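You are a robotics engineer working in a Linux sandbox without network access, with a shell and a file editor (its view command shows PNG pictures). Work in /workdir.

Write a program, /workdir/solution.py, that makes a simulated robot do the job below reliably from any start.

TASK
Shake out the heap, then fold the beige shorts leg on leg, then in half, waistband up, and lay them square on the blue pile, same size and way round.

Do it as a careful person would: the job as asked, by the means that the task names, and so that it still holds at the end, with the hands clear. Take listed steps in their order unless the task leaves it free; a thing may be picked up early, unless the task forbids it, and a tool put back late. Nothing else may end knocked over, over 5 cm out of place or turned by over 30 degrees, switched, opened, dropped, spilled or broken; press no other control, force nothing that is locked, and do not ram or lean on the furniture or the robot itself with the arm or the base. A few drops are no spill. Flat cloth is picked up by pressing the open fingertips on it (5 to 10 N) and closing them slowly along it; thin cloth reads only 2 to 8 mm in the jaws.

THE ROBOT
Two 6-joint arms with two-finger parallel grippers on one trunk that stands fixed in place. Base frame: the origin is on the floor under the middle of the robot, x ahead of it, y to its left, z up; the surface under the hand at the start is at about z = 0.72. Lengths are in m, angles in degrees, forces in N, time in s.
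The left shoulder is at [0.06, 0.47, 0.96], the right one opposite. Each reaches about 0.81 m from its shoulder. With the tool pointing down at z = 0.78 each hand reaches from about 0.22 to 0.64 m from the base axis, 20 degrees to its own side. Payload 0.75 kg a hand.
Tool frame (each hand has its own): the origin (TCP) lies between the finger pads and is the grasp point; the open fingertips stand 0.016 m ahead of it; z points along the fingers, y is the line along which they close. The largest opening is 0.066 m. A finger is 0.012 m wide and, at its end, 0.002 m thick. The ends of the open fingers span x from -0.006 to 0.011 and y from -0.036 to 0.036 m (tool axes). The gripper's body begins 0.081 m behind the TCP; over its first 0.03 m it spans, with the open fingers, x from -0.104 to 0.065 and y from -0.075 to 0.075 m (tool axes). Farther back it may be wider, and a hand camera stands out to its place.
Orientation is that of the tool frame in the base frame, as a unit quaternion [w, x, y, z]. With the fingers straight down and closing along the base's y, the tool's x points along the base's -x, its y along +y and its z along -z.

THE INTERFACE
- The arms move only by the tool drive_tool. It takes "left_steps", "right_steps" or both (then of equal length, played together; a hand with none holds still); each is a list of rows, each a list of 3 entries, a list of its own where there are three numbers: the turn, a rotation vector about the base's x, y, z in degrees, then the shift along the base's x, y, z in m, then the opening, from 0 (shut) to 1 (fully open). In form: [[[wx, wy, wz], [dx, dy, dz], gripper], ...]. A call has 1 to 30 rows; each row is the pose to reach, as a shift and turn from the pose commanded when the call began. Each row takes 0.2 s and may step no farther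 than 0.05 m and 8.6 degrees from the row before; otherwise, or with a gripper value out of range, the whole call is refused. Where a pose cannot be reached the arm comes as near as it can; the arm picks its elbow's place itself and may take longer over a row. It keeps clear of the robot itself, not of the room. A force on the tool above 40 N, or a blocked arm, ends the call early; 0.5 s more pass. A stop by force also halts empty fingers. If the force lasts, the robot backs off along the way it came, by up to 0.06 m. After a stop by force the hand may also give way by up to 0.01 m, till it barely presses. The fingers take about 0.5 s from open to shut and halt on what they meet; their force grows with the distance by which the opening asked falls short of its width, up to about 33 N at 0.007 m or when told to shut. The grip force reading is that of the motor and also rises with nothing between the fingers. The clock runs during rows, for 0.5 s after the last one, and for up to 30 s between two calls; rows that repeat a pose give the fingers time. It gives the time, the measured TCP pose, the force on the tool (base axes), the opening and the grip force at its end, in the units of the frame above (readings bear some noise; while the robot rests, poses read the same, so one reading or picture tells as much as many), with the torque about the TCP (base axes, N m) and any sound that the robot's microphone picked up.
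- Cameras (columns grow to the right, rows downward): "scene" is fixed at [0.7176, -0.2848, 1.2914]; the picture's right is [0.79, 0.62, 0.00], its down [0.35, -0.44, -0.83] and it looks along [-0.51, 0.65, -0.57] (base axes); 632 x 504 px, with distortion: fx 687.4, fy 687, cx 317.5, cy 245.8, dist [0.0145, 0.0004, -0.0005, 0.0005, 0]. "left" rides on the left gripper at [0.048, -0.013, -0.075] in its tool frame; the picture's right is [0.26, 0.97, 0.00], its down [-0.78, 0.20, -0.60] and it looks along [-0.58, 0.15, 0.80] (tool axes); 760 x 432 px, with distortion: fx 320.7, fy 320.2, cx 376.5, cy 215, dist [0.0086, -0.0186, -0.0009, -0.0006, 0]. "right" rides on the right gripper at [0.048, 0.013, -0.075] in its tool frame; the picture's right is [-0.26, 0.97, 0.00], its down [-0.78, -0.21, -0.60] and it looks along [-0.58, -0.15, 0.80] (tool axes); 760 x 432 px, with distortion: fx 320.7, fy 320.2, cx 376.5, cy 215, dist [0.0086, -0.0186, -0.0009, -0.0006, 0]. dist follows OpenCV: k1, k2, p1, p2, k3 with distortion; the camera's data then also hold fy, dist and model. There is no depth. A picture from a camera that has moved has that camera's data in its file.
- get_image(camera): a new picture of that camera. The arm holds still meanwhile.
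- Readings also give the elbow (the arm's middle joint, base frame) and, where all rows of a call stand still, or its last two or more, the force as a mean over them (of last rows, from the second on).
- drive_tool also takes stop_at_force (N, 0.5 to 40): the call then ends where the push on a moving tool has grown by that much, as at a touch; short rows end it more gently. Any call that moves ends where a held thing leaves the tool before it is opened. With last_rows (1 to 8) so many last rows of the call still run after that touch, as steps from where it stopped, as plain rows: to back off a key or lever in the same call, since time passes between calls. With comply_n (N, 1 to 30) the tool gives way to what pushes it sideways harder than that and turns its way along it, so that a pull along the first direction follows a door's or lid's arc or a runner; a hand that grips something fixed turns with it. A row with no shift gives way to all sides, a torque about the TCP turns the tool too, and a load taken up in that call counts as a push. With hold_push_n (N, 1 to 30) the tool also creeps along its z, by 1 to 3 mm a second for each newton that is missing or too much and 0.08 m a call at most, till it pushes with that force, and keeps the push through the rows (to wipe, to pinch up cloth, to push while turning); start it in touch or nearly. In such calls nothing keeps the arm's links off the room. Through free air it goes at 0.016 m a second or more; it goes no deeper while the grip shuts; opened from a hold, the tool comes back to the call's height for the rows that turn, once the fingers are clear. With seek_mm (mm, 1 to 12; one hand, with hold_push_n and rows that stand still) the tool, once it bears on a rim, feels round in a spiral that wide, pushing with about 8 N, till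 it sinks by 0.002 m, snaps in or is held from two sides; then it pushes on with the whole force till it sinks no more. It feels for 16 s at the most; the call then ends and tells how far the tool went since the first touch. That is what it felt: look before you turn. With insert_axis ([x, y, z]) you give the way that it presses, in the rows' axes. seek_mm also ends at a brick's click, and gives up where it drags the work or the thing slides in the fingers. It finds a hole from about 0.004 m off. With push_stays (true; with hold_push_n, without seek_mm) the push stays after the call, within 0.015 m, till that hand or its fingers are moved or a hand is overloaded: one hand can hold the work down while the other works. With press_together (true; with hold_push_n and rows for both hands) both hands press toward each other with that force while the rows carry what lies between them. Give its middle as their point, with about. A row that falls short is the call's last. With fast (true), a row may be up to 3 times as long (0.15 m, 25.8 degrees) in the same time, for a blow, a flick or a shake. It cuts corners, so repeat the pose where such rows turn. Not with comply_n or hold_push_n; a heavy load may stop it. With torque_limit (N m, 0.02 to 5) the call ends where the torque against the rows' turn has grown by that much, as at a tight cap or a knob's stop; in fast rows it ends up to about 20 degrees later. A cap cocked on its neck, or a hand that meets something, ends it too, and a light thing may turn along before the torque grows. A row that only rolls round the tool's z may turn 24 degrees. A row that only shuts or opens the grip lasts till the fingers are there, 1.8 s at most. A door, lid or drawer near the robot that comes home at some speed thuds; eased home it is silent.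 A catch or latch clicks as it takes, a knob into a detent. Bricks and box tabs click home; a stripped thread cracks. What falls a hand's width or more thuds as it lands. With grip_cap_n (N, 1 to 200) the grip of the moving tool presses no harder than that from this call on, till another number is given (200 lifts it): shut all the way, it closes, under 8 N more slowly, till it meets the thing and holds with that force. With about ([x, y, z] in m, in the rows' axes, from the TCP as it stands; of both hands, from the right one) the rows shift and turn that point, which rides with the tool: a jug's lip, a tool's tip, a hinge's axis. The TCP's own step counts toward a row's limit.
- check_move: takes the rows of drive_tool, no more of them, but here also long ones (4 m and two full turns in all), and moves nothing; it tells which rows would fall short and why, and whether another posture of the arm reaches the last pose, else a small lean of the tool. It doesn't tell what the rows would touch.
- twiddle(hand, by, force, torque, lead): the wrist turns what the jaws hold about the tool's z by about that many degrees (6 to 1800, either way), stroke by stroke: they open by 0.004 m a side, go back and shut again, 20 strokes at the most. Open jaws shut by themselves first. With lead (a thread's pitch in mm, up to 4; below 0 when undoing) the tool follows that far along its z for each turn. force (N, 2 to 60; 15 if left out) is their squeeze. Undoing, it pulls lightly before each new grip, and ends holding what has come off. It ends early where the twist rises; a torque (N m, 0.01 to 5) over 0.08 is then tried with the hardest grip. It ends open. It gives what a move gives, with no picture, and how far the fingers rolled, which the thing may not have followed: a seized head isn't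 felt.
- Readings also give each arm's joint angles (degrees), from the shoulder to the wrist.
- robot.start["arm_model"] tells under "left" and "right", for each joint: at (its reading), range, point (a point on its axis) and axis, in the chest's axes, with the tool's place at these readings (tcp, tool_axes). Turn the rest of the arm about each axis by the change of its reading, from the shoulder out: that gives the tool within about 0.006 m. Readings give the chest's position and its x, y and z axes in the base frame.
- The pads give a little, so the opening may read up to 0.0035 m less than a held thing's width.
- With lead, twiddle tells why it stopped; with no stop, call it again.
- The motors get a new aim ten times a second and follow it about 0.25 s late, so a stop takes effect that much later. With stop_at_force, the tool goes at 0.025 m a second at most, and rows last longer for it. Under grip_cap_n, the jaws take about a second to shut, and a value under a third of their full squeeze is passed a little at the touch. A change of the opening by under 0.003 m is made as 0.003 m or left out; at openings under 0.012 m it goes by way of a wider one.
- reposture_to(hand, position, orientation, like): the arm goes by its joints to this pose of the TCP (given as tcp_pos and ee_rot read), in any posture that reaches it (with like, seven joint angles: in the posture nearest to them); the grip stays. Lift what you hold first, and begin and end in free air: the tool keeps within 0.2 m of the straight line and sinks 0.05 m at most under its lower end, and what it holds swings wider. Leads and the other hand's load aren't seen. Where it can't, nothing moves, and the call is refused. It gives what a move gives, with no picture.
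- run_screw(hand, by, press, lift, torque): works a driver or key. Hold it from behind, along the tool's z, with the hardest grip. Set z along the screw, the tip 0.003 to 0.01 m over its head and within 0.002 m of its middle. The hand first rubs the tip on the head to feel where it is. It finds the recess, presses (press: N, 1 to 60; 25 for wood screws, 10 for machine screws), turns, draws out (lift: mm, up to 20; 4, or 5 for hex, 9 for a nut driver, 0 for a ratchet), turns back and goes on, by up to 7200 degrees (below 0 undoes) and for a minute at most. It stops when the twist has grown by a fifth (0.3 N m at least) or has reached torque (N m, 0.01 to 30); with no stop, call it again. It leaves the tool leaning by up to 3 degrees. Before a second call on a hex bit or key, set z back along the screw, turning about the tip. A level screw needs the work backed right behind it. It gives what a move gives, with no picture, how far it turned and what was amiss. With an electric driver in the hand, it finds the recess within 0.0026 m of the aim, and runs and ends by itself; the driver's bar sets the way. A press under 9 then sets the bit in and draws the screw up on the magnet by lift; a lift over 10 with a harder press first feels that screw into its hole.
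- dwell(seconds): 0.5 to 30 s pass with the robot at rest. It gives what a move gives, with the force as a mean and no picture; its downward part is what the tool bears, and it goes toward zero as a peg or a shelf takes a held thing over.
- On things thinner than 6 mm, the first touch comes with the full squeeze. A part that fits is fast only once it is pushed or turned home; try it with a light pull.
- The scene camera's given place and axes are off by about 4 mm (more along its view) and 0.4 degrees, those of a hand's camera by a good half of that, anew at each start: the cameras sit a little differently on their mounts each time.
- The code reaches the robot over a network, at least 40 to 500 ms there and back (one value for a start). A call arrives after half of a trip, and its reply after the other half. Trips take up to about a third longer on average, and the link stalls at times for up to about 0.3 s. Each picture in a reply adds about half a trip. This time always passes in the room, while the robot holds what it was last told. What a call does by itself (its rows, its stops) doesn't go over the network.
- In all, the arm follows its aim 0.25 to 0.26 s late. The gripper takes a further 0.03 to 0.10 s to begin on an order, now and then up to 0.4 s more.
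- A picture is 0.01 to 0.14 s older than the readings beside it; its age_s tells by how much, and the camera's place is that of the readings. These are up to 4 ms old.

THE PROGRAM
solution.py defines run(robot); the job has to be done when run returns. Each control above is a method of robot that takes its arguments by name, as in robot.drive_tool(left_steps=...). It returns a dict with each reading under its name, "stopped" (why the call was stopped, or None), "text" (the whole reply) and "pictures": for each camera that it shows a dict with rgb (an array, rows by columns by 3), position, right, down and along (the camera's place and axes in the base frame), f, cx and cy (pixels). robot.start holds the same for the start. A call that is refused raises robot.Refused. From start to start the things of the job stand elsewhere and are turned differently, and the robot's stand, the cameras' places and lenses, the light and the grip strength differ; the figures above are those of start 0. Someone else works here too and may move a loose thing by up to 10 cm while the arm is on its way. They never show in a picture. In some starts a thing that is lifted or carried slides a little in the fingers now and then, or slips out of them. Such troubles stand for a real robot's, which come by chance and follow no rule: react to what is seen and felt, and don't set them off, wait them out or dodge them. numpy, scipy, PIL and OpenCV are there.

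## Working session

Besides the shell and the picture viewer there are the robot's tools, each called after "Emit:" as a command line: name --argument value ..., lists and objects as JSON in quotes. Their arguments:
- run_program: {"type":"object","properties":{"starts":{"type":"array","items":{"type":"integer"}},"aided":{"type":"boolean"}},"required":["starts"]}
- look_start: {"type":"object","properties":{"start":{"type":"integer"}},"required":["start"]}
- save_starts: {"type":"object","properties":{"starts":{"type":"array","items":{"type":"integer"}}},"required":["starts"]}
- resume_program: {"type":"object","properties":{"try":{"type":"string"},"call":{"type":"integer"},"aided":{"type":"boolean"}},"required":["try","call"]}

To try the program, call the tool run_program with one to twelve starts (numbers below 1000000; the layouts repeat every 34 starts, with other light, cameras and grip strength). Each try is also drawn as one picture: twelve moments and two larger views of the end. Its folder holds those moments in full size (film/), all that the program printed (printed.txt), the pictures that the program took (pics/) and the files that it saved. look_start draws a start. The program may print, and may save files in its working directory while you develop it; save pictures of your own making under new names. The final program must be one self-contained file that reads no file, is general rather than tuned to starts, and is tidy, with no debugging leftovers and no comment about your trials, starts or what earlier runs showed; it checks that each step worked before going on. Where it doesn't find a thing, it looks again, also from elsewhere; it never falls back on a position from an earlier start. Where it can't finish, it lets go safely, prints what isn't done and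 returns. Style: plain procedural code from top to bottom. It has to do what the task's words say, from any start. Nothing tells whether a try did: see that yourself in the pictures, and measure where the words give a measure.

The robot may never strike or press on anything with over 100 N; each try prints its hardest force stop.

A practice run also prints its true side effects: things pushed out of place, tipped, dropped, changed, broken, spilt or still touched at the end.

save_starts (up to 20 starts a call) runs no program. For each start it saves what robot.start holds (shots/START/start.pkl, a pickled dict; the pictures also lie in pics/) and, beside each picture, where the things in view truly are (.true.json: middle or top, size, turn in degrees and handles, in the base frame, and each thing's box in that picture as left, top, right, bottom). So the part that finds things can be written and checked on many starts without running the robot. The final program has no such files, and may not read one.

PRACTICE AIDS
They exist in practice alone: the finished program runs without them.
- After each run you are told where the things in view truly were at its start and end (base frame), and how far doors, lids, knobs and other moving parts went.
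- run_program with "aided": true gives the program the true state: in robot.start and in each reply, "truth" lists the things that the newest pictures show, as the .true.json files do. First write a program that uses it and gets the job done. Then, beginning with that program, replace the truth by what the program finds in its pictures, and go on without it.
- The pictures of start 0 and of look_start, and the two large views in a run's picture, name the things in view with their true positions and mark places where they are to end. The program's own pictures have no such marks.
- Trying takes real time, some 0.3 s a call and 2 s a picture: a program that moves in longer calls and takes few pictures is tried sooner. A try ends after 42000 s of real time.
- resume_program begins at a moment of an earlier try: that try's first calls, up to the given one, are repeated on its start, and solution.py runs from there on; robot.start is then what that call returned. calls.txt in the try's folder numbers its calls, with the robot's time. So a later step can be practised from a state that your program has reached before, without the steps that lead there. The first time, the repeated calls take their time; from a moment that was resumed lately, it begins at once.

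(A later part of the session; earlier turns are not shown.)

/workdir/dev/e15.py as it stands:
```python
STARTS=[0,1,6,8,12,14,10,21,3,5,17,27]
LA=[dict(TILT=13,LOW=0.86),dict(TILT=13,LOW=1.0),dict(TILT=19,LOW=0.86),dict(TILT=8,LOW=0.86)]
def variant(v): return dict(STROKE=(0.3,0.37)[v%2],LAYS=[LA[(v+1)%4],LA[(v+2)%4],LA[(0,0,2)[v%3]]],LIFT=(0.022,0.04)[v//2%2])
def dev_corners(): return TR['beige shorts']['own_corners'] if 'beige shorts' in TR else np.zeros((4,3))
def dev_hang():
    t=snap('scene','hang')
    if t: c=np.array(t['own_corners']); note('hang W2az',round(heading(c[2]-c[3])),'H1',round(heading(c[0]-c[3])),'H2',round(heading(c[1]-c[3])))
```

```bash
cd /workdir/dev; ls; wc -l a_arm.py b_see.py c_find.py d_job.py devlib.py e15.py; cat a_arm.py
```

```text
a_arm.py
a_arm_018.py
a_arm_old.py
b_see.py
build.sh
c_find.py
cal.py
chain.py
d_job.py
d_job_012.py
d_job_014.py
d_job_017.py
d_job_018.py
devlib.py
e1.py
e10.py
e11.py
e12.py
e13.py
e14.py
e15.py
e2.py
e3.py
e4.py
e5.py
e6.py
e7.py
e8.py
e9.py
edit.py
fitk.py
ids.py
lay.py
lg.sh
lib0.py
lib1.py
lib2.py
mock.py
show.py
t_base.py
t_cal.py
t_gap.py
t_half.py
t_heap.py
t_sc.py
t_top.py
t_w.py
t_wb.py
t_x.py
t_y.py
t_z.py
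u.py
  232 a_arm.py
  270 b_see.py
  135 c_find.py
  569 d_job.py
   36 devlib.py
    7 e15.py
 1249 total
import re

import cv2
import numpy as np
from scipy.optimize import least_squares
from scipy.spatial.transform import Rotation as Rot

HANDS = ('left', 'right')
SIDE = {'left': 1, 'right': -1}
OTHER = {'left': 'right', 'right': 'left'}
SHOULDER = {h: np.array([0.06, 0.47 * SIDE[h], 0.96]) for h in HANDS}
UPPER_ARM, FOREARM, HAND, ELBOW_OFFSET = 0.3059, 0.30, 0.20, 11.3
TIP_DEPTH, GRIP_DEPTH, HALF_OPENING = 0.016, 0.012, 0.033
DOWN = Rot.from_quat([0, 1, 0, 0])
TABLE = 0.72
BOARD_THICKNESS, PILE_HEIGHT, CLUTTER_HEIGHT = 0.008, 0.04, 0.09
UP = np.array([0.0, 0.0, 1.0])
CELL, MAP_ORIGIN, MAP_SHAPE = 0.002, np.array([0.08, -0.7]), (880, 480)
GREEN, TAN, BLUE, GREY_BLUE, HIDDEN = 1, 2, 3, 4, 5
OPEN_FINGERS = (((0, 135), (280, 113), (280, 150), (135, 432), (0, 432)),
                ((473, 195), (488, 167), (700, 275), (760, 290), (760, 432), (524, 432)))
SHUT_FINGERS = (((700, 432), (696, 305), (540, 246), (481, 212), (380, 146), (253, 190), (177, 172), (115, 250), (105, 432)),)
SURVEY_POSES = ((0.35, 0.4, 1.12, 15, -80), (0.32, 0.22, 1.15, 5, 0), (0.35, 0.42, 1.12, 15, 80),
                (0.42, 0.48, 1.15, 30, 165), (0.42, 0.15, 1.13, 38, 165))
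SWING, NEAREST, FARTHEST = 40, 0.255, 0.695
PUSH, SQUEEZE = 9, 14
BITE, STACK_BITE, SWEEP = 0.04, 0.045, 0.025
INSET, STACK_INSET = 0.018, 0.026
WAIST_SPAN, STROKE, TILT, DRAW_BACK, LOW = 0.35, 0.36, 13, 0.11, 0.86
HEM_CORNER = np.array([0.21, -0.31])
WRISTS = ((100, -30), (120, -50), (70, -10))
TOW_GRIPS = ((112, 180), (-125, 180), (-55, -90))

S = {}


# ---------------------------------------------------------------- geometry

def wrap(angle):
    return (angle + 180) % 360 - 180


def heading(v):
    return np.degrees(np.arctan2(v[1], v[0]))


def towards(angle):
    return np.array([np.cos(np.radians(angle)), np.sin(np.radians(angle))])


def unit(v):
    return np.asarray(v, float) / (np.linalg.norm(v, axis=-1, keepdims=True) + 1e-12)


def at(xy, z):
    return np.array([xy[0], xy[1], z], float)


def within(place, points):
    """Points given along and to the left of a place (x, y, heading), in the base frame."""
    return place[:2] + np.asarray(points) @ np.array([towards(place[2]), towards(place[2] + 90)])


def seen_from(place, points):
    """Points of the base frame, along and to the left of a place."""
    return (np.asarray(points) - place[:2]) @ np.array([towards(place[2]), towards(place[2] + 90)]).T


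def turn_z(angle):
    return Rot.from_euler('z', angle, degrees=True)


def orient(yaw, lean=0, lean_to=0):
    """Tool pointing down, its -x along yaw, then tipped so that it points towards lean_to."""
    return Rot.from_rotvec(np.radians(lean) * at(towards(lean_to - 90), 0)) * turn_z(yaw) * DOWN


def azimuth(h, p):
    return heading(np.asarray(p)[:2] - SHOULDER[h][:2])


def distance(h, p):
    return np.linalg.norm(np.asarray(p)[:2] - SHOULDER[h][:2])


def radial(h, p, lean=0, twist=0):
    """Tool leaning outward in the plane of the arm."""
    return orient(azimuth(h, p) + twist, lean, azimuth(h, p))


def forward(h, q):
    """Tool position and rotation matrix from pan, lift, elbow, roll, pitch and twist."""
    upper, fore, wrist = Rot.from_euler('ZYZ', [[q[0], q[1] + ELBOW_OFFSET, 0], [q[0], q[1] + q[2], 0], q[3:]],
                                        degrees=True).as_matrix()
    tool = fore @ wrist
    return SHOULDER[h] + upper[:, 2] * UPPER_ARM + fore[:, 2] * FOREARM + tool[:, 2] * HAND, tool


def inverse(h, p, tool):
    """The joint angles of a pose, and the wrist's place as seen from the shoulder."""
    wrist = np.asarray(p) - HAND * tool.apply(UP) - SHOULDER[h]
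    d = np.clip(np.linalg.norm(wrist), 0.1, 0.6)
    bend = 180 - np.degrees(np.arccos((UPPER_ARM ** 2 + FOREARM ** 2 - d * d) / (2 * UPPER_ARM * FOREARM)))
    lift = np.degrees(np.arctan2(np.hypot(*wrist[:2]), wrist[2])
                      - np.arccos((UPPER_ARM ** 2 + d * d - FOREARM ** 2) / (2 * UPPER_ARM * d)))
    fore = Rot.from_euler('ZY', [heading(wrist), lift + bend], degrees=True)
    roll, pitch, twist = (fore.inv() * tool).as_euler('ZYZ', degrees=True)
    if abs(roll) > 100:
        roll, pitch, twist = wrap(roll + 180), -pitch, wrap(twist + 180)
    return np.array([heading(wrist), lift - ELBOW_OFFSET, bend + ELBOW_OFFSET, roll, pitch, twist]), wrist


def reachable(h, p, tool, spare=0.0):
    """Whether the arm takes this pose with some room left in every joint."""
    q, wrist = inverse(h, p, tool)
    _, lift, _, roll, pitch, twist = q - S['fit'][h][6:]
    out = np.hypot(*wrist[:2]) + spare
    return (0.13 < np.hypot(out, wrist[2]) < 0.592 and out > 0.08 and lift < 68
            and abs(roll) < 85 and -100 < pitch < 120 and abs(twist) < 168)


def reach_pose(h, tip, yaw, least_lean=0, swing=0):
    """Pose with the fingertips at tip and the least lean; tip gives way, upward or inward, if no lean reaches it."""
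    tip = np.array(tip, float)
    twist = np.clip(yaw - azimuth(h, tip), -160, 160)
    if tip[0] < NEAREST and tip[2] < 0.88 and least_lean == 0:
        tool = orient(azimuth(h, tip) + twist, min(45, (NEAREST - tip[0]) / 0.0013), 180)
        return tip - GRIP_DEPTH * tool.apply(UP), tool
    for _ in range(70):
        for lean in range(least_lean, max(least_lean, int(np.interp(tip[2], (0.755, 0.85), (48, 90)))) + 1, 3):
            tool = orient(azimuth(h, tip) + twist, lean, azimuth(h, tip) + swing)
            p = tip - GRIP_DEPTH * tool.apply(UP)
            if reachable(h, p, tool, 0.012):
                return p, tool
        outward = towards(azimuth(h, tip)) * np.sign(distance(h, tip) - 0.4)
        tip += 0.008 * (UP if tip[2] < 0.8 and distance(h, tip) > 0.4 else at(-outward, 0))
    return p, tool


def with_errors(h, p, tool, sign):
    """A pose as read turned into the true one (sign 1), or the other way round (sign -1)."""
    q = inverse(h, p, tool)[0]
    before, after = forward(h, q), forward(h, q + sign * S['fit'][h][6:])
    return [p + after[0] - before[0], Rot.from_matrix(after[1] @ before[1].T) * tool]


# ---------------------------------------------------------------- moving

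def reading(h):
    w, x, y, z = S['reply'][h + '_ee_rot']
    return [np.array(S['reply'][h + '_tcp_pos']), Rot.from_quat([x, y, z, w])]


def measured(h):
    return with_errors(h, *reading(h), 1)


def fingertip(h):
    p, tool = measured(h)
    return p + GRIP_DEPTH * tool.apply(UP)


def between(h, a, b, s, by_joints):
    """Pose part way from a to b, either by the joints or straight with the tool turning along with the arm."""
    grip = a[2] + (b[2] - a[2]) * s
    if by_joints:
        ends = [inverse(h, *e[:2])[0] for e in (a, b)]
        p, axes = forward(h, ends[0] + (ends[1] - ends[0]) * s)
        return [p, Rot.from_matrix(axes), grip]
    ends = [(turn_z(-azimuth(h, e[0])) * e[1] * DOWN.inv()).as_euler('YXZ') for e in (a, b)]
    p = a[0] + (b[0] - a[0]) * s
    return [p, turn_z(azimuth(h, p)) * Rot.from_euler('YXZ', ends[0] + (ends[1] - ends[0]) * s) * DOWN, grip]


def row_sizes(paths):
    return np.array([(np.linalg.norm(a[0] - b[0]), np.degrees((a[1] * b[1].inv()).magnitude()))
                     for rows in paths for a, b in zip(rows, rows[1:])])


def way(p=None, tool=None, grip=None, step=0.048, rows=1, by_joints=False):
    """A waypoint; what is left out stays as it is. step is the longest row, rows their least number."""
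    return {'pose': [None if p is None else np.array(p, float), tool, grip], 'step': step, 'rows': rows,
            'by_joints': by_joints}


def plan(ways):
    """The poses to send for these waypoints, row by row, and the row at which each waypoint is reached."""
    path, arrivals = {h: [S['sent'][h][:2] + S[h][2:]] for h in ways}, []
    for points in zip(*ways.values()):
        goal, least = {}, 1
        for h, w in zip(ways, points):
            w['pose'] = pose = [old if new is None else new for old, new in zip(S[h], w['pose'])]
            least = max(least, w['rows'], int(np.ceil(np.linalg.norm(pose[0] - S[h][0]) / w['step'] - 1e-6)))
            S[h], goal[h] = list(pose), with_errors(h, *pose[:2], -1) + pose[2:]
        for count in range(least, least + 60):
            shares = np.arange(count + 1) / count
            if not arrivals and any(w['by_joints'] for w in points):
                shares = np.r_[0, np.linspace(0.35 / count, 1, count + 1)]
            part = {h: [between(h, path[h][-1], goal[h], s, w['by_joints'] or count > least + 20) for s in shares]
                    for h, w in zip(ways, points)}
            if (row_sizes(part.values()) < [0.14, 24]).all():
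                break
        for h in ways:
            path[h] += part[h][1:]
        arrivals.append(len(path[h]) - 1)
    return path, arrivals


def move(ways, hold=0, tries=3, **options):
    """Drives each hand through its waypoints, all in step; after a stop it goes on more slowly. False if it fell short."""
    path, arrivals = plan(ways)
    path = {h: rows + rows[-1:] * hold for h, rows in path.items()}
    fast = {'fast': True} if (row_sizes(path.values()) > [0.0498, 8.5]).any() else {}
    for first in range(0, arrivals[-1] + hold, 30):
        steps = {h + '_steps': [[np.degrees((r[1] * rows[first][1].inv()).as_rotvec()).round(4).tolist(),
                                 (r[0] - rows[first][0]).round(6).tolist(), float(np.clip(r[2], 0, 1))]
                                for r in rows[first + 1:first + 31]] for h, rows in path.items()}
        reply = S['reply'] = S['robot'].drive_tool(**steps, **fast, **options)
        short = ' '.join(str(reply[key]) for key in reply if 'reach' in key)
        if reply['stopped'] or short:
            note('STOPPED', reply['stopped'], short, arrivals)  # DEV
            row = first + int((re.findall(r'row (\d+)', reply['stopped'] or short) + [1])[0])
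            for h in ways:
                S[h], S['sent'][h] = measured(h) + path[h][row][2:], reading(h)
            done = int(np.searchsorted(arrivals[:-1], row)) + bool(short)
            if tries == 1 or done == len(arrivals):
                return False
            rest = {h: [dict(w, step=min(w['step'], 0.04)) for w in points[done:]] for h, points in ways.items()}
            return move(rest, hold, tries - 1, **options)
    S['sent'].update({h: rows[-1] for h, rows in path.items()})
    return True
```

```bash
cd /workdir/dev; cat d_job.py | head -420
```

```text
# ---------------------------------------------------------------- looking

def picture(h):
    reply = S['robot'].get_image(camera=h)
    record(h, reply)  # DEV
    view = make_view(h, reply['pictures'][h])
    return settle(view) if 'board' in S['fit'] else view


def rest_way(h):
    p = np.array([0.33, 0.42 * SIDE[h], 1.08])
    return way(p, radial(h, p, 15, 60 * SIDE[h]), 1, 0.12, by_joints=True)


def look_way(h, xy, height, swing=0):
    """Waypoint from which the hand's camera sees xy from above, between its fingers."""
    lean_to = azimuth(h, xy) + swing * SIDE[h]
    for lean in range(47, 100, 4):
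        tool = orient(lean_to + 155 * SIDE[h], lean, lean_to)
        ray = tool.apply([-0.78, 0.13 * SIDE[h], 0.62])
        p = at(xy, TABLE) + ray * height / ray[2] - tool.apply([0.048, -0.013 * SIDE[h], -0.075])
        if reachable(h, p, tool, 0.025):
            return way(p, tool, 1, 0.12, by_joints=True)
    return look_way(h, xy, height, swing - 10) if swing > 0 else rest_way(h)


def look(targets, height, swings=(0,), parked=()):
    """Pictures from above of each hand's target."""
    views = []
    for swing in swings:
        ways = {h: [look_way(h, xy, height, swing)] for h, xy in targets.items()}
        move({**ways, **{h: [rest_way(h)] for h in parked}}, hold=1)
        views += [picture(h) for h in targets]
    return views


def watch(xy):
    """A picture of xy from the right hand, which stays high on its own side."""
    wrist = at(SHOULDER['right'][:2] + 0.465 * towards(azimuth('right', xy) - 4), 1.29)
    tool = radial('right', wrist, 8 + np.degrees(np.arctan2(distance('right', xy) - 0.53, 0.52)), -162)
    if (tool * S['right'][1].inv()).magnitude() > np.radians(5):
        move({'right': [way(wrist + HAND * tool.apply(UP), tool, 1, 0.12, by_joints=True)]}, hold=1)
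    return picture('right')


def survey():
    """Looks round, calibrates the cameras and finds table, pile, heap and clutter."""
    views = [make_view(h, start) for h, start in S['robot'].start['pictures'].items()]
    for rise in (0.0, 0.1):
        for x, y, z, lean, twist in SURVEY_POSES:
            move({h: [way([x, y * SIDE[h], z + rise], radial(h, [x, y * SIDE[h]], lean, twist * SIDE[h]), 1, 0.1)]
                  for h in HANDS}, hold=1)
            views += [picture(h) for h in HANDS]
        table = guess_table(views)
        if table is None:
            continue
        S['fit']['table'] = table
        calibrate(views, (0.15, 0.08, 0.04))
        pile = find_pile(views)
        if pile is None:
            continue
        S['fit']['board'] = guess_board(views, fit_box(pile))
        calibrate(views, (0.04, 0.02))
        cloth, pile = find_cloth(views)[0], find_pile(views)
        if cloth is None or pile is None:
            continue
        S['pile'] = fit_box(pile)
        S['middle'], S['clutter'] = cells_of(cloth).mean(0), find_clutter(views, cloth)
        S['near'] = np.sort(box_corners(S['fit']['table'])[:, 0])[:2].mean()
        S['room'] = [cells_of(S['clutter'])[:, 1].max(initial=-0.35), box_corners(S['fit']['board'])[:, 1].min()]
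        note('survey', S['near'], np.array(S['room']), S['pile'], S['fit']['left'][6:].round(1), S['fit']['right'][6:].round(1))  # DEV
        return True
    return False


# ---------------------------------------------------------------- handling cloth

def touch_point(xy, tool, level):
    """Where the TCP is when the fingertips touch the level at xy."""
    axes = tool.as_matrix()
    tip = TIP_DEPTH * axes[:, 2]
    return at(xy - tip[:2], level - tip[2] - min(0.011 * axes[2, 0], -0.006 * axes[2, 0]))


def has_room(p, tool):
    """Whether the gripper's body keeps off the clutter and off the robot's own stand."""
    body = p + tool.apply([[x, side * y, -0.07] for x, y in ((0, 0), (0, 0.08), (-0.105, 0.04), (0.075, 0.04)) for side in (1, -1)])
    return body[0, 0] > NEAREST and not (sample(S['clutter'], body) & (body[:, 2] < TABLE + CLUTTER_HEIGHT)).any()


def pinch_tool(h, places, yaws, leeway=30, leans=range(-36, 46, 4)):
    """The most upright tool with level fingertips that reaches the places, its pads about along one of yaws."""
    choices = [(abs(off) * 20 / max(leeway, 1) + abs(lean) + 25 * rank, yaw + off, lean)
               for rank, yaw in enumerate(yaws) for off in range(-leeway, leeway + 1, 10) for lean in leans]
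    for _, yaw, lean in sorted(choices):
        tool = orient(yaw, lean, yaw if abs(wrap(yaw - azimuth(h, places[0]))) < 90 else yaw + 180)
        touches = [touch_point(xy, tool, TABLE) for xy in places]
        if all(reachable(h, p - 0.01 * UP, tool, 0.012) and has_room(p, tool) for p in touches):
            return tool
    return None


def edge_bite(h, point, outward, yaws, depth=None, **limits):
    """A pinch over an edge: one finger pins the cloth, the other sweeps in from beside it."""
    start = point + outward * (HALF_OPENING - (depth or BITE))
    places = [start, start - outward * SWEEP]
    return places + [pinch_tool(h, places, yaws, **limits)]


def corner_bite(h, corner, **limits):
    """A pinch across the tip of a corner."""
    inward = unit(sum(corner['edges']))
    place = corner['point'] + inward * (0.018 + corner['blunt'])
    return [place, place + 0.003 * inward, pinch_tool(h, [place], [heading(inward)], 50, **limits)]


def holds(hands):
    return all(0.0005 < S['reply'][h + '_width'] < 0.035 for h in hands)


def pinch(bites, cloth, level=TABLE, opening=1.0):
    """Presses the open fingertips down and closes them; a bite is where they land, where they meet, and the tool."""
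    if any(tool is None for _, _, tool in bites.values()):
        note('no tool', {h: b[0].round(3) for h, b in bites.items()})  # DEV
        return False
    S['facing'].update({h: 90 * np.sign(tool.apply([-1, 0, 0])[1]) for h, (_, _, tool) in bites.items()})
    touch = {h: touch_point(start, tool, level) for h, (start, _, tool) in bites.items()}
    ways = {}
    for h, (_, _, tool) in bites.items():
        back = -tool.apply(UP) if tool.apply([1, 0, 0])[2] < 0 else UP
        ways[h] = [way(touch[h] + 0.09 * back + 0.08 * UP, tool, 1, 0.11, by_joints=True), way(touch[h] + 0.09 * back)]
    if not move(ways):
        return False
    tag('hover')  # DEV
    for h in bites if level == TABLE else ():
        shift = cloth_shift(picture(h), cloth, bites[h][0], level)
        if shift is None:
            return False
        touch[h][:2] += shift
    move({h: [way(touch[h] + 0.055 * UP, grip=opening), way(touch[h] + 0.025 * UP)] for h in bites})
    report('low', bites)  # DEV
    for h in bites:
        S['sent'][h] = reading(h)
    move({h: [way(touch[h] + 0.004 * UP, rows=3)] for h in bites}, hold=5, hold_push_n=PUSH, insert_axis=[0, 0, -1])
    report('press', bites)  # DEV
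    for h in bites:
        S[h][0] = at(S[h][0], measured(h)[0][2] - 0.005)
        S['sent'][h] = with_errors(h, *S[h][:2], -1)
    meet = {h: S[h][0] + at(end - start, 0) for h, (start, end, _) in bites.items()}
    move({h: [way(meet[h], grip=0.15, rows=5), way(meet[h] + 0.006 * UP, grip=0)] for h in bites}, hold=1, grip_cap_n=200)
    report('shut', bites)  # DEV
    move({h: [way(meet[h] + 0.012 * UP, grip=0), way(rows=2), way(meet[h] + 0.05 * UP, rows=2)] for h in bites},
         grip_cap_n=SQUEEZE)
    report('lift', bites)  # DEV
    if not holds(bites):
        release(bites)
        return False
    return True


def release(hands, away=np.zeros(2), rise=0.0):
    """Opens the fingers, and on leaving wipes what stood up between them down towards away."""
    ways = {}
    for h in hands:
        p, tool = S[h][:2]
        yaw = heading(tool.apply([-1, 0, 0]))
        ways[h] = []
        for far, up, grip, rows in ((0.01, 0.002 + rise, 0.55, 3), (0.04, 0.01 + rise, 0.55, 3), (0.048, 0.05, 0.55, 2),
                                    (0.03, 0.13, 1, 2)):
            pose = p + at(far * away, up), tool
            if not reachable(h, *pose):
                tip = pose[0] + GRIP_DEPTH * tool.apply(UP)
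                pose = reach_pose(h, tip, azimuth(h, tip) + wrap(yaw - azimuth(h, tip)), 30)
            ways[h].append(way(*pose, grip, rows=rows))
    move(ways, grip_cap_n=200)


def carry(h, tip, yaw, step=0.048, lean=0):
    return way(*reach_pose(h, tip, yaw, lean), step=step)


def dangle(xy, z, wrist, step):
    """Waypoint for the left hand while the shorts hang from it; wrist is its twist and its swing."""
    return way(*reach_pose('left', at(xy, z), azimuth('left', xy) + wrist[0], 42, wrist[1]), step=step, by_joints=True)


def shake(hands, times):
    move({h: [way(S[h][0] - 0.1 * k * UP, step=0.12) for _ in range(times) for k in (1, 0)] for h in hands}, hold=1)
    report('shake', hands)  # DEV
    return holds(hands)


def carry_between(span, stations):
    """Carries an edge between the hands; a station is its middle, its yaw and tilt, the row length and the lean."""
    ways = {h: [] for h in HANDS}
    for middle, yaw, tilt, step, lean in stations:
        half = Rot.from_euler('ZX', [yaw, tilt], degrees=True).apply([0, span / 2, 0])
        for h in HANDS:
            ways[h].append(carry(h, middle + SIDE[h] * half, yaw + S['facing'][h], step, lean))
    move(ways)
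    return holds(HANDS)


def fling(span, lane, tilt, ending):
    """Shakes what hangs between the hands, swings it out along the lane and draws it back to the lane's start."""
    far = max((s for s in np.arange(0.2, 0.42, 0.01)
               if all(distance(h, within(lane, (s, SIDE[h] * span / 2))) < FARTHEST for h in HANDS)), default=0.2)
    stroke = min(STROKE, far + lane[0] - 0.19)
    track = [(far - stroke, 1.31, 0.08, 57), (far, 1.27, stroke / 2.9, 66), (far + 0.008, 1.265, 0.1, 66),
             (far + 0.008, 1.16, 0.12, 63), (far - 0.03, 1.06, 0.12, 54)] + ending
    stations = [(at(within(lane, (s, 0)), z), lane[2], tilt, step, lean) for s, z, step, lean in track]
    if not (carry_between(span, stations[:1]) and shake(HANDS, 3)):
        return False
    snap('scene', 'spread'); note('fling', lane, float(far), float(stroke))  # DEV
    return carry_between(span, stations[1:])


def peek(lean_to):
    """Tips the left hand about its fingertips so that its camera looks down past what it holds."""
    tip = S['left'][0] + GRIP_DEPTH * S['left'][1].apply(UP)
    for twist in range(162, 100, -6):
        tool = orient(lean_to + twist, 66, lean_to)
        if reachable('left', tip - GRIP_DEPTH * tool.apply(UP), tool) and inverse('left', tip, tool)[0][5] < 0:
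            break
    move({'left': [way(tip - GRIP_DEPTH * tool.apply(UP), tool, rows=3)]}, hold=1)
    return picture('left')


def put_down():
    """Lays whatever the hands still hold on the middle of the table, and lets go."""
    x, y = max(0.33, S['near'] + 0.12), np.clip(S['room'][0] + 0.22, 0.02, 0.14)
    if holds(HANDS):
        span = np.linalg.norm(fingertip('left') - fingertip('right'))
        carry_between(span, [([0.5, y, 1.2], 0, 0, 0.07, 54), ([x, y, TABLE + 0.03], 0, 0, 0.05, 33)])
    else:
        for h in HANDS:
            if holds([h]):
                tips = [0.45, y - 0.12 * SIDE[h], 1.25], [0.45, y, 0.95], [0.42, y + 0.1 * SIDE[h], TABLE + 0.05]
                move({OTHER[h]: [rest_way(OTHER[h])]})
                move({h: [carry(h, tip, -90 * SIDE[h], 0.07) for tip in tips]})
    held = [h for h in HANDS if holds([h])]
    if held:
        S['hints'], S['middle'] = [fingertip(held[-1])[:2]], np.array([x + 0.1, y])
        release(held)


# ---------------------------------------------------------------- shaking out

def take_first_corner():
    """The left hand pinches the corner of the heap that looks most like one of the waistband's."""
    for attempt in range(4):
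        tag('heap')  # DEV
        cloth, bare = find_cloth(look({'left': S['middle']}, 0.42 + 0.04 * attempt, (0, SWING), ['right']))
        if cloth is None:
            continue
        S['middle'] = cells_of(cloth).mean(0)
        corners = sorted(find_corners(cloth, bare), key=lambda corner: roundness(corner) + 60 * min(
            [np.linalg.norm(corner['point'] - hint) for hint in S['hints']], default=0))
        dev_corner(corners, (2, 3))  # DEV
        bites = [bite for bite in (corner_bite('left', corner) for corner in corners[:3]) if bite[2] is not None]
        if bites and pinch({'left': bites[0]}, cloth, opening=0.72):
            return True
    return False


def far_corners(cloth, bare, goal):
    """The corners near goal that may end the waistband, whose other end the left hand holds."""
    held, found = fingertip('left'), []
    for corner in find_corners(cloth, bare):
        span, to_hand = np.linalg.norm(at(corner['point'], TABLE) - held), unit(held[:2] - corner['point'])
        if (0.26 < span < 0.38 and max(edge @ to_hand for edge in corner['edges']) > 0.3
                and np.linalg.norm(corner['point'] - goal) < 0.13 and roundness(corner) < 8):
            found.append(corner)
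    dev_corner(sorted(found, key=roundness), (2, 3), find_corners(cloth, bare), held)  # DEV
    return sorted(found, key=roundness)


def take_second_corner():
    """Shakes the shorts from the left hand, lays them out in a curve, and pinches the waistband's far corner."""
    goal = np.array([max(0.33, S['near'] + 0.14), np.clip(S['room'][0] + 0.11, 0.05, 0.08)])
    curve = (((-0.033, 0.295), 1.37, 0.1), ((-0.043, 0.32), 1.26, 0.08), ((0.06, 0.04), 1.09, 0.07),
             ((0.1, -0.072), 1.02, 0.06), ((0.2, -0.077), 0.95, 0.05), ((0.275, -0.07), 0.875, 0.04), ((0.285, 0.03), 0.87, 0.05))
    for wrist in WRISTS:
        here, twist = S['left'][0], -inverse('left', *S['left'][:2])[0][5]
        move({'left': [dangle(here[:2], here[2] + 0.1, (twist, 0), 0.05), dangle(goal + [0.055, 0.05], 1.41, wrist, 0.08)],
              'right': [way(), rest_way('right')]})
        if not shake(['left'], 2):
            return False
        dev_hang()  # DEV
        move({'left': [dangle(goal + offset, z, wrist, step) for offset, z, step in curve]})
        S['hints'], S['middle'], views = [fingertip('left')[:2]], goal + [0.1, 0.08], []
        if not holds(['left']):
            return False
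        for aim, height in ((goal - [0.01, 0.075], 0.4), (goal + [0.04, -0.145], 0.45)):
            tag('fan')  # DEV
            views += look({'right': aim}, height)
            cloth, bare = find_cloth(views)
            for corner in far_corners(cloth, bare, goal)[:1] if cloth is not None else ():
                if pinch({'right': corner_bite('right', corner, leans=range(24, 46, 4))}, cloth, opening=0.72):
                    S['facing'] = {'left': -90, 'right': 90}
                    return holds(HANDS)
                views = []
        tag('x')  # DEV
        move({'right': [rest_way('right')]})
    return False


def lay_flat():
    """Flings the shorts out by their waistband; gives where they lie, the waistband's ends and how open they are."""
    x, y = max(0.31, S['near'] + 0.08), np.clip(S['room'][0] + 0.27, 0.04, 0.2)
    laid = (carry_between(WAIST_SPAN - 0.05, [([0.36, y, 1.0], 0, 0, 0.06, 30)])
            and fling(WAIST_SPAN, np.array([x, y, 0]), 0,
                      [(0.13, 0.86, 0.07, 27), (0.03, 0.77, 0.045, 0), (0, TABLE + 0.012, 0.03, 0)]))
    S['hints'], S['middle'] = [fingertip(h)[:2] + [-0.03, INSET * SIDE[h]] for h in HANDS], np.array([x + 0.1, y])
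    if not laid:
        return None
    release(HANDS, np.array([-0.9, 0.0]))
    tag('flat')  # DEV
    cloth, bare = find_cloth(look({'left': [x + 0.12, y + 0.16], 'right': [x + 0.12, y - 0.16]}, 0.52))
    if cloth is None:
        return None
    left, right = S['hints'] = waist_ends(cloth, *S['hints'])
    shape = [(0.0, 0.18), (0.2, 0.24), (0.4, 0.24), (0.4, -0.24), (0.2, -0.24), (0.0, -0.18)]
    covered = 1 - bare[polygon_mask(within(np.r_[(left + right) / 2, heading(left - right) - 90], shape))].mean()
    note('flat', left, right, float(np.linalg.norm(left - right)), float(covered)); truth('flat')  # DEV
    return cloth, left, right, covered


def shake_out():
    """From the heap to shorts that lie open with their waistband towards the robot."""
    if not (take_first_corner() and take_second_corner()):
        return None
    for least_waist, least_cover in ((0.372, 0.88), (0.362, 0.85), (0.35, 0.8), (0.35, 0.8)):
        flat = lay_flat()
        if flat is None:
            return None
        cloth, left, right, covered = flat
        if covered > least_cover and least_waist < np.linalg.norm(left - right) < 0.41:
            return cloth, left, right
        across = unit(left - right)
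        bites = {h: edge_bite(h, end - SIDE[h] * across * INSET, towards(heading(across) + 90), [heading(-SIDE[h] * across)])
                 for h, end in zip(HANDS, (left, right))}
        if S['reply']['time_s'] > 150: return None  # DEV
        if covered < 0.55 or not pinch(bites, cloth):
            return None
    return None


# ---------------------------------------------------------------- folding

def pinch_doubled(cloth, left, right):
    """Both hands take the doubled waistband, whose ends lie about at left and right."""
    across, outward, bites = unit(left - right), towards(heading(left - right) + 90), {}
    for h, end, inset, leans in (('left', left, INSET, range(20, 33, 4)), ('right', right, STACK_INSET, range(28, 46, 4))):
        end = edge_point(cloth, end - 0.03 * SIDE[h] * across, outward)
        end = edge_point(cloth, end - 0.02 * outward, SIDE[h] * across, 0.006)
        place = edge_point(cloth, end - inset * SIDE[h] * across, outward)
        bites[h] = edge_bite(h, place, outward, [heading(across)], STACK_BITE, leeway=10, leans=leans)
        note('doubled', h, place)  # DEV
    return pinch(bites, cloth)


def fold_legs(cloth, left, right):
    """Lays the waistband's left end on its right one and takes it up doubled, so that leg falls on leg."""
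    across, down = unit(left - right), towards(heading(left - right) - 90)
    if not pinch({'left': edge_bite('left', left - INSET * across, -down, [heading(across)])}, cloth):
        return False
    centre, radius = (left + right) / 2 - 0.003 * across, np.linalg.norm(left - right) / 2 - INSET + 0.003
    arc = [(centre + across * radius * towards(a)[0] + down * (BITE + 0.02 * towards(a)[1]), 0.85 * radius * towards(a)[1], a)
           for a in range(30, 181, 30)]
    move({'left': [carry('left', at(xy, TABLE + 0.02 + rise), heading(across) - a, 0.045) for xy, rise, a in arc]})
    S['hints'] = [right]
    if not holds(['left']):
        return False
    release(['left'], -0.85 * down, 0.01)
    for attempt in range(3):
        tag('leg')  # DEV
        cloth, _ = find_cloth(look({'left': (centre + right) / 2 + 0.04 * down}, 0.36 + 0.04 * attempt, parked=['right']))
        truth('leg')  # DEV
        if cloth is not None and pinch_doubled(cloth, centre, right):
            return True
    return False


def folding_place():
    """Where the corner between both folds is to lie, and its heading: on bare table and in both hands' reach."""
    blocked = np.maximum.accumulate(S['clutter'][::-1])[::-1] | box_mask(S['fit']['board'], -0.02)
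    room = depth_in(box_mask(S['fit']['table']) & ~blocked)
    folded, flung = [(-0.03, 0), (-0.02, -0.28), (0.1, -0.3), (0.22, -0.32), (0.28, 0), (0.14, 0)], [(0.4, -0.27), (0.4, -0.06)]

    def merit(place):
        margins = np.r_[sample(room, within(place, folded + flung)).min(), 0.735 - distance('right', within(place, (0.22, -0.155))),
                        within(place, (-DRAW_BACK, -0.155))[0] - 0.115, place[0] - 0.23]
        return -np.exp(-margins / 0.02).sum() - abs(place[2] + 10) / 100 - place[0] - place[1] / 2

    return max((np.array([x, y, turn]) for x in np.arange(0.25, 0.37, 0.015) for y in np.arange(0.06, 0.35, 0.015)
                for turn in range(-20, 16, 5)), key=merit)


def lay_legs(place, span):
    """Flings the doubled legs out, hung askew so that they spread; gives where the fold belongs and how far they are off."""
    hands = np.r_[within(place, (-DRAW_BACK, -INSET - span / 2)), place[2]]
    if not fling(span, hands - [0, 0, TILT], TILT, [(0.13, LOW, 0.07, 36), (0, 0.97, 0.04, 36)]):
        return None, np.inf
    snap('scene', 'z'); report('laid'); tag('legs')  # DEV
    cloth, _ = find_cloth([peek(place[2] - 58)])
    if cloth is None:
        return place, np.inf
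    legs, corner = cells_of(cloth), seen_from(hands, within(place, HEM_CORNER))
    legs = legs[np.linalg.norm(seen_from(hands, legs) - corner, axis=1) < 0.17]
    if len(legs) < 200:
        return place, np.inf
    turn = np.degrees((np.percentile(seen_from(hands, legs)[:, 1], 0.5) - corner[1]) / corner[0])
    hands[2] += np.clip(turn, -12, 12)
    short = corner[0] - np.percentile(seen_from(hands, legs)[:, 0], 98)
    note('legs', TILT, LOW, place, 'turn', turn, 'short', short, 'H', seen_from(place, np.array(dev_corners())[:2, :2]))  # DEV
    return np.r_[within(hands, (DRAW_BACK - np.clip(short, -0.04, 0.04), INSET + span / 2)), hands[2]], max(abs(turn) / 12, abs(short) / 0.04)
```

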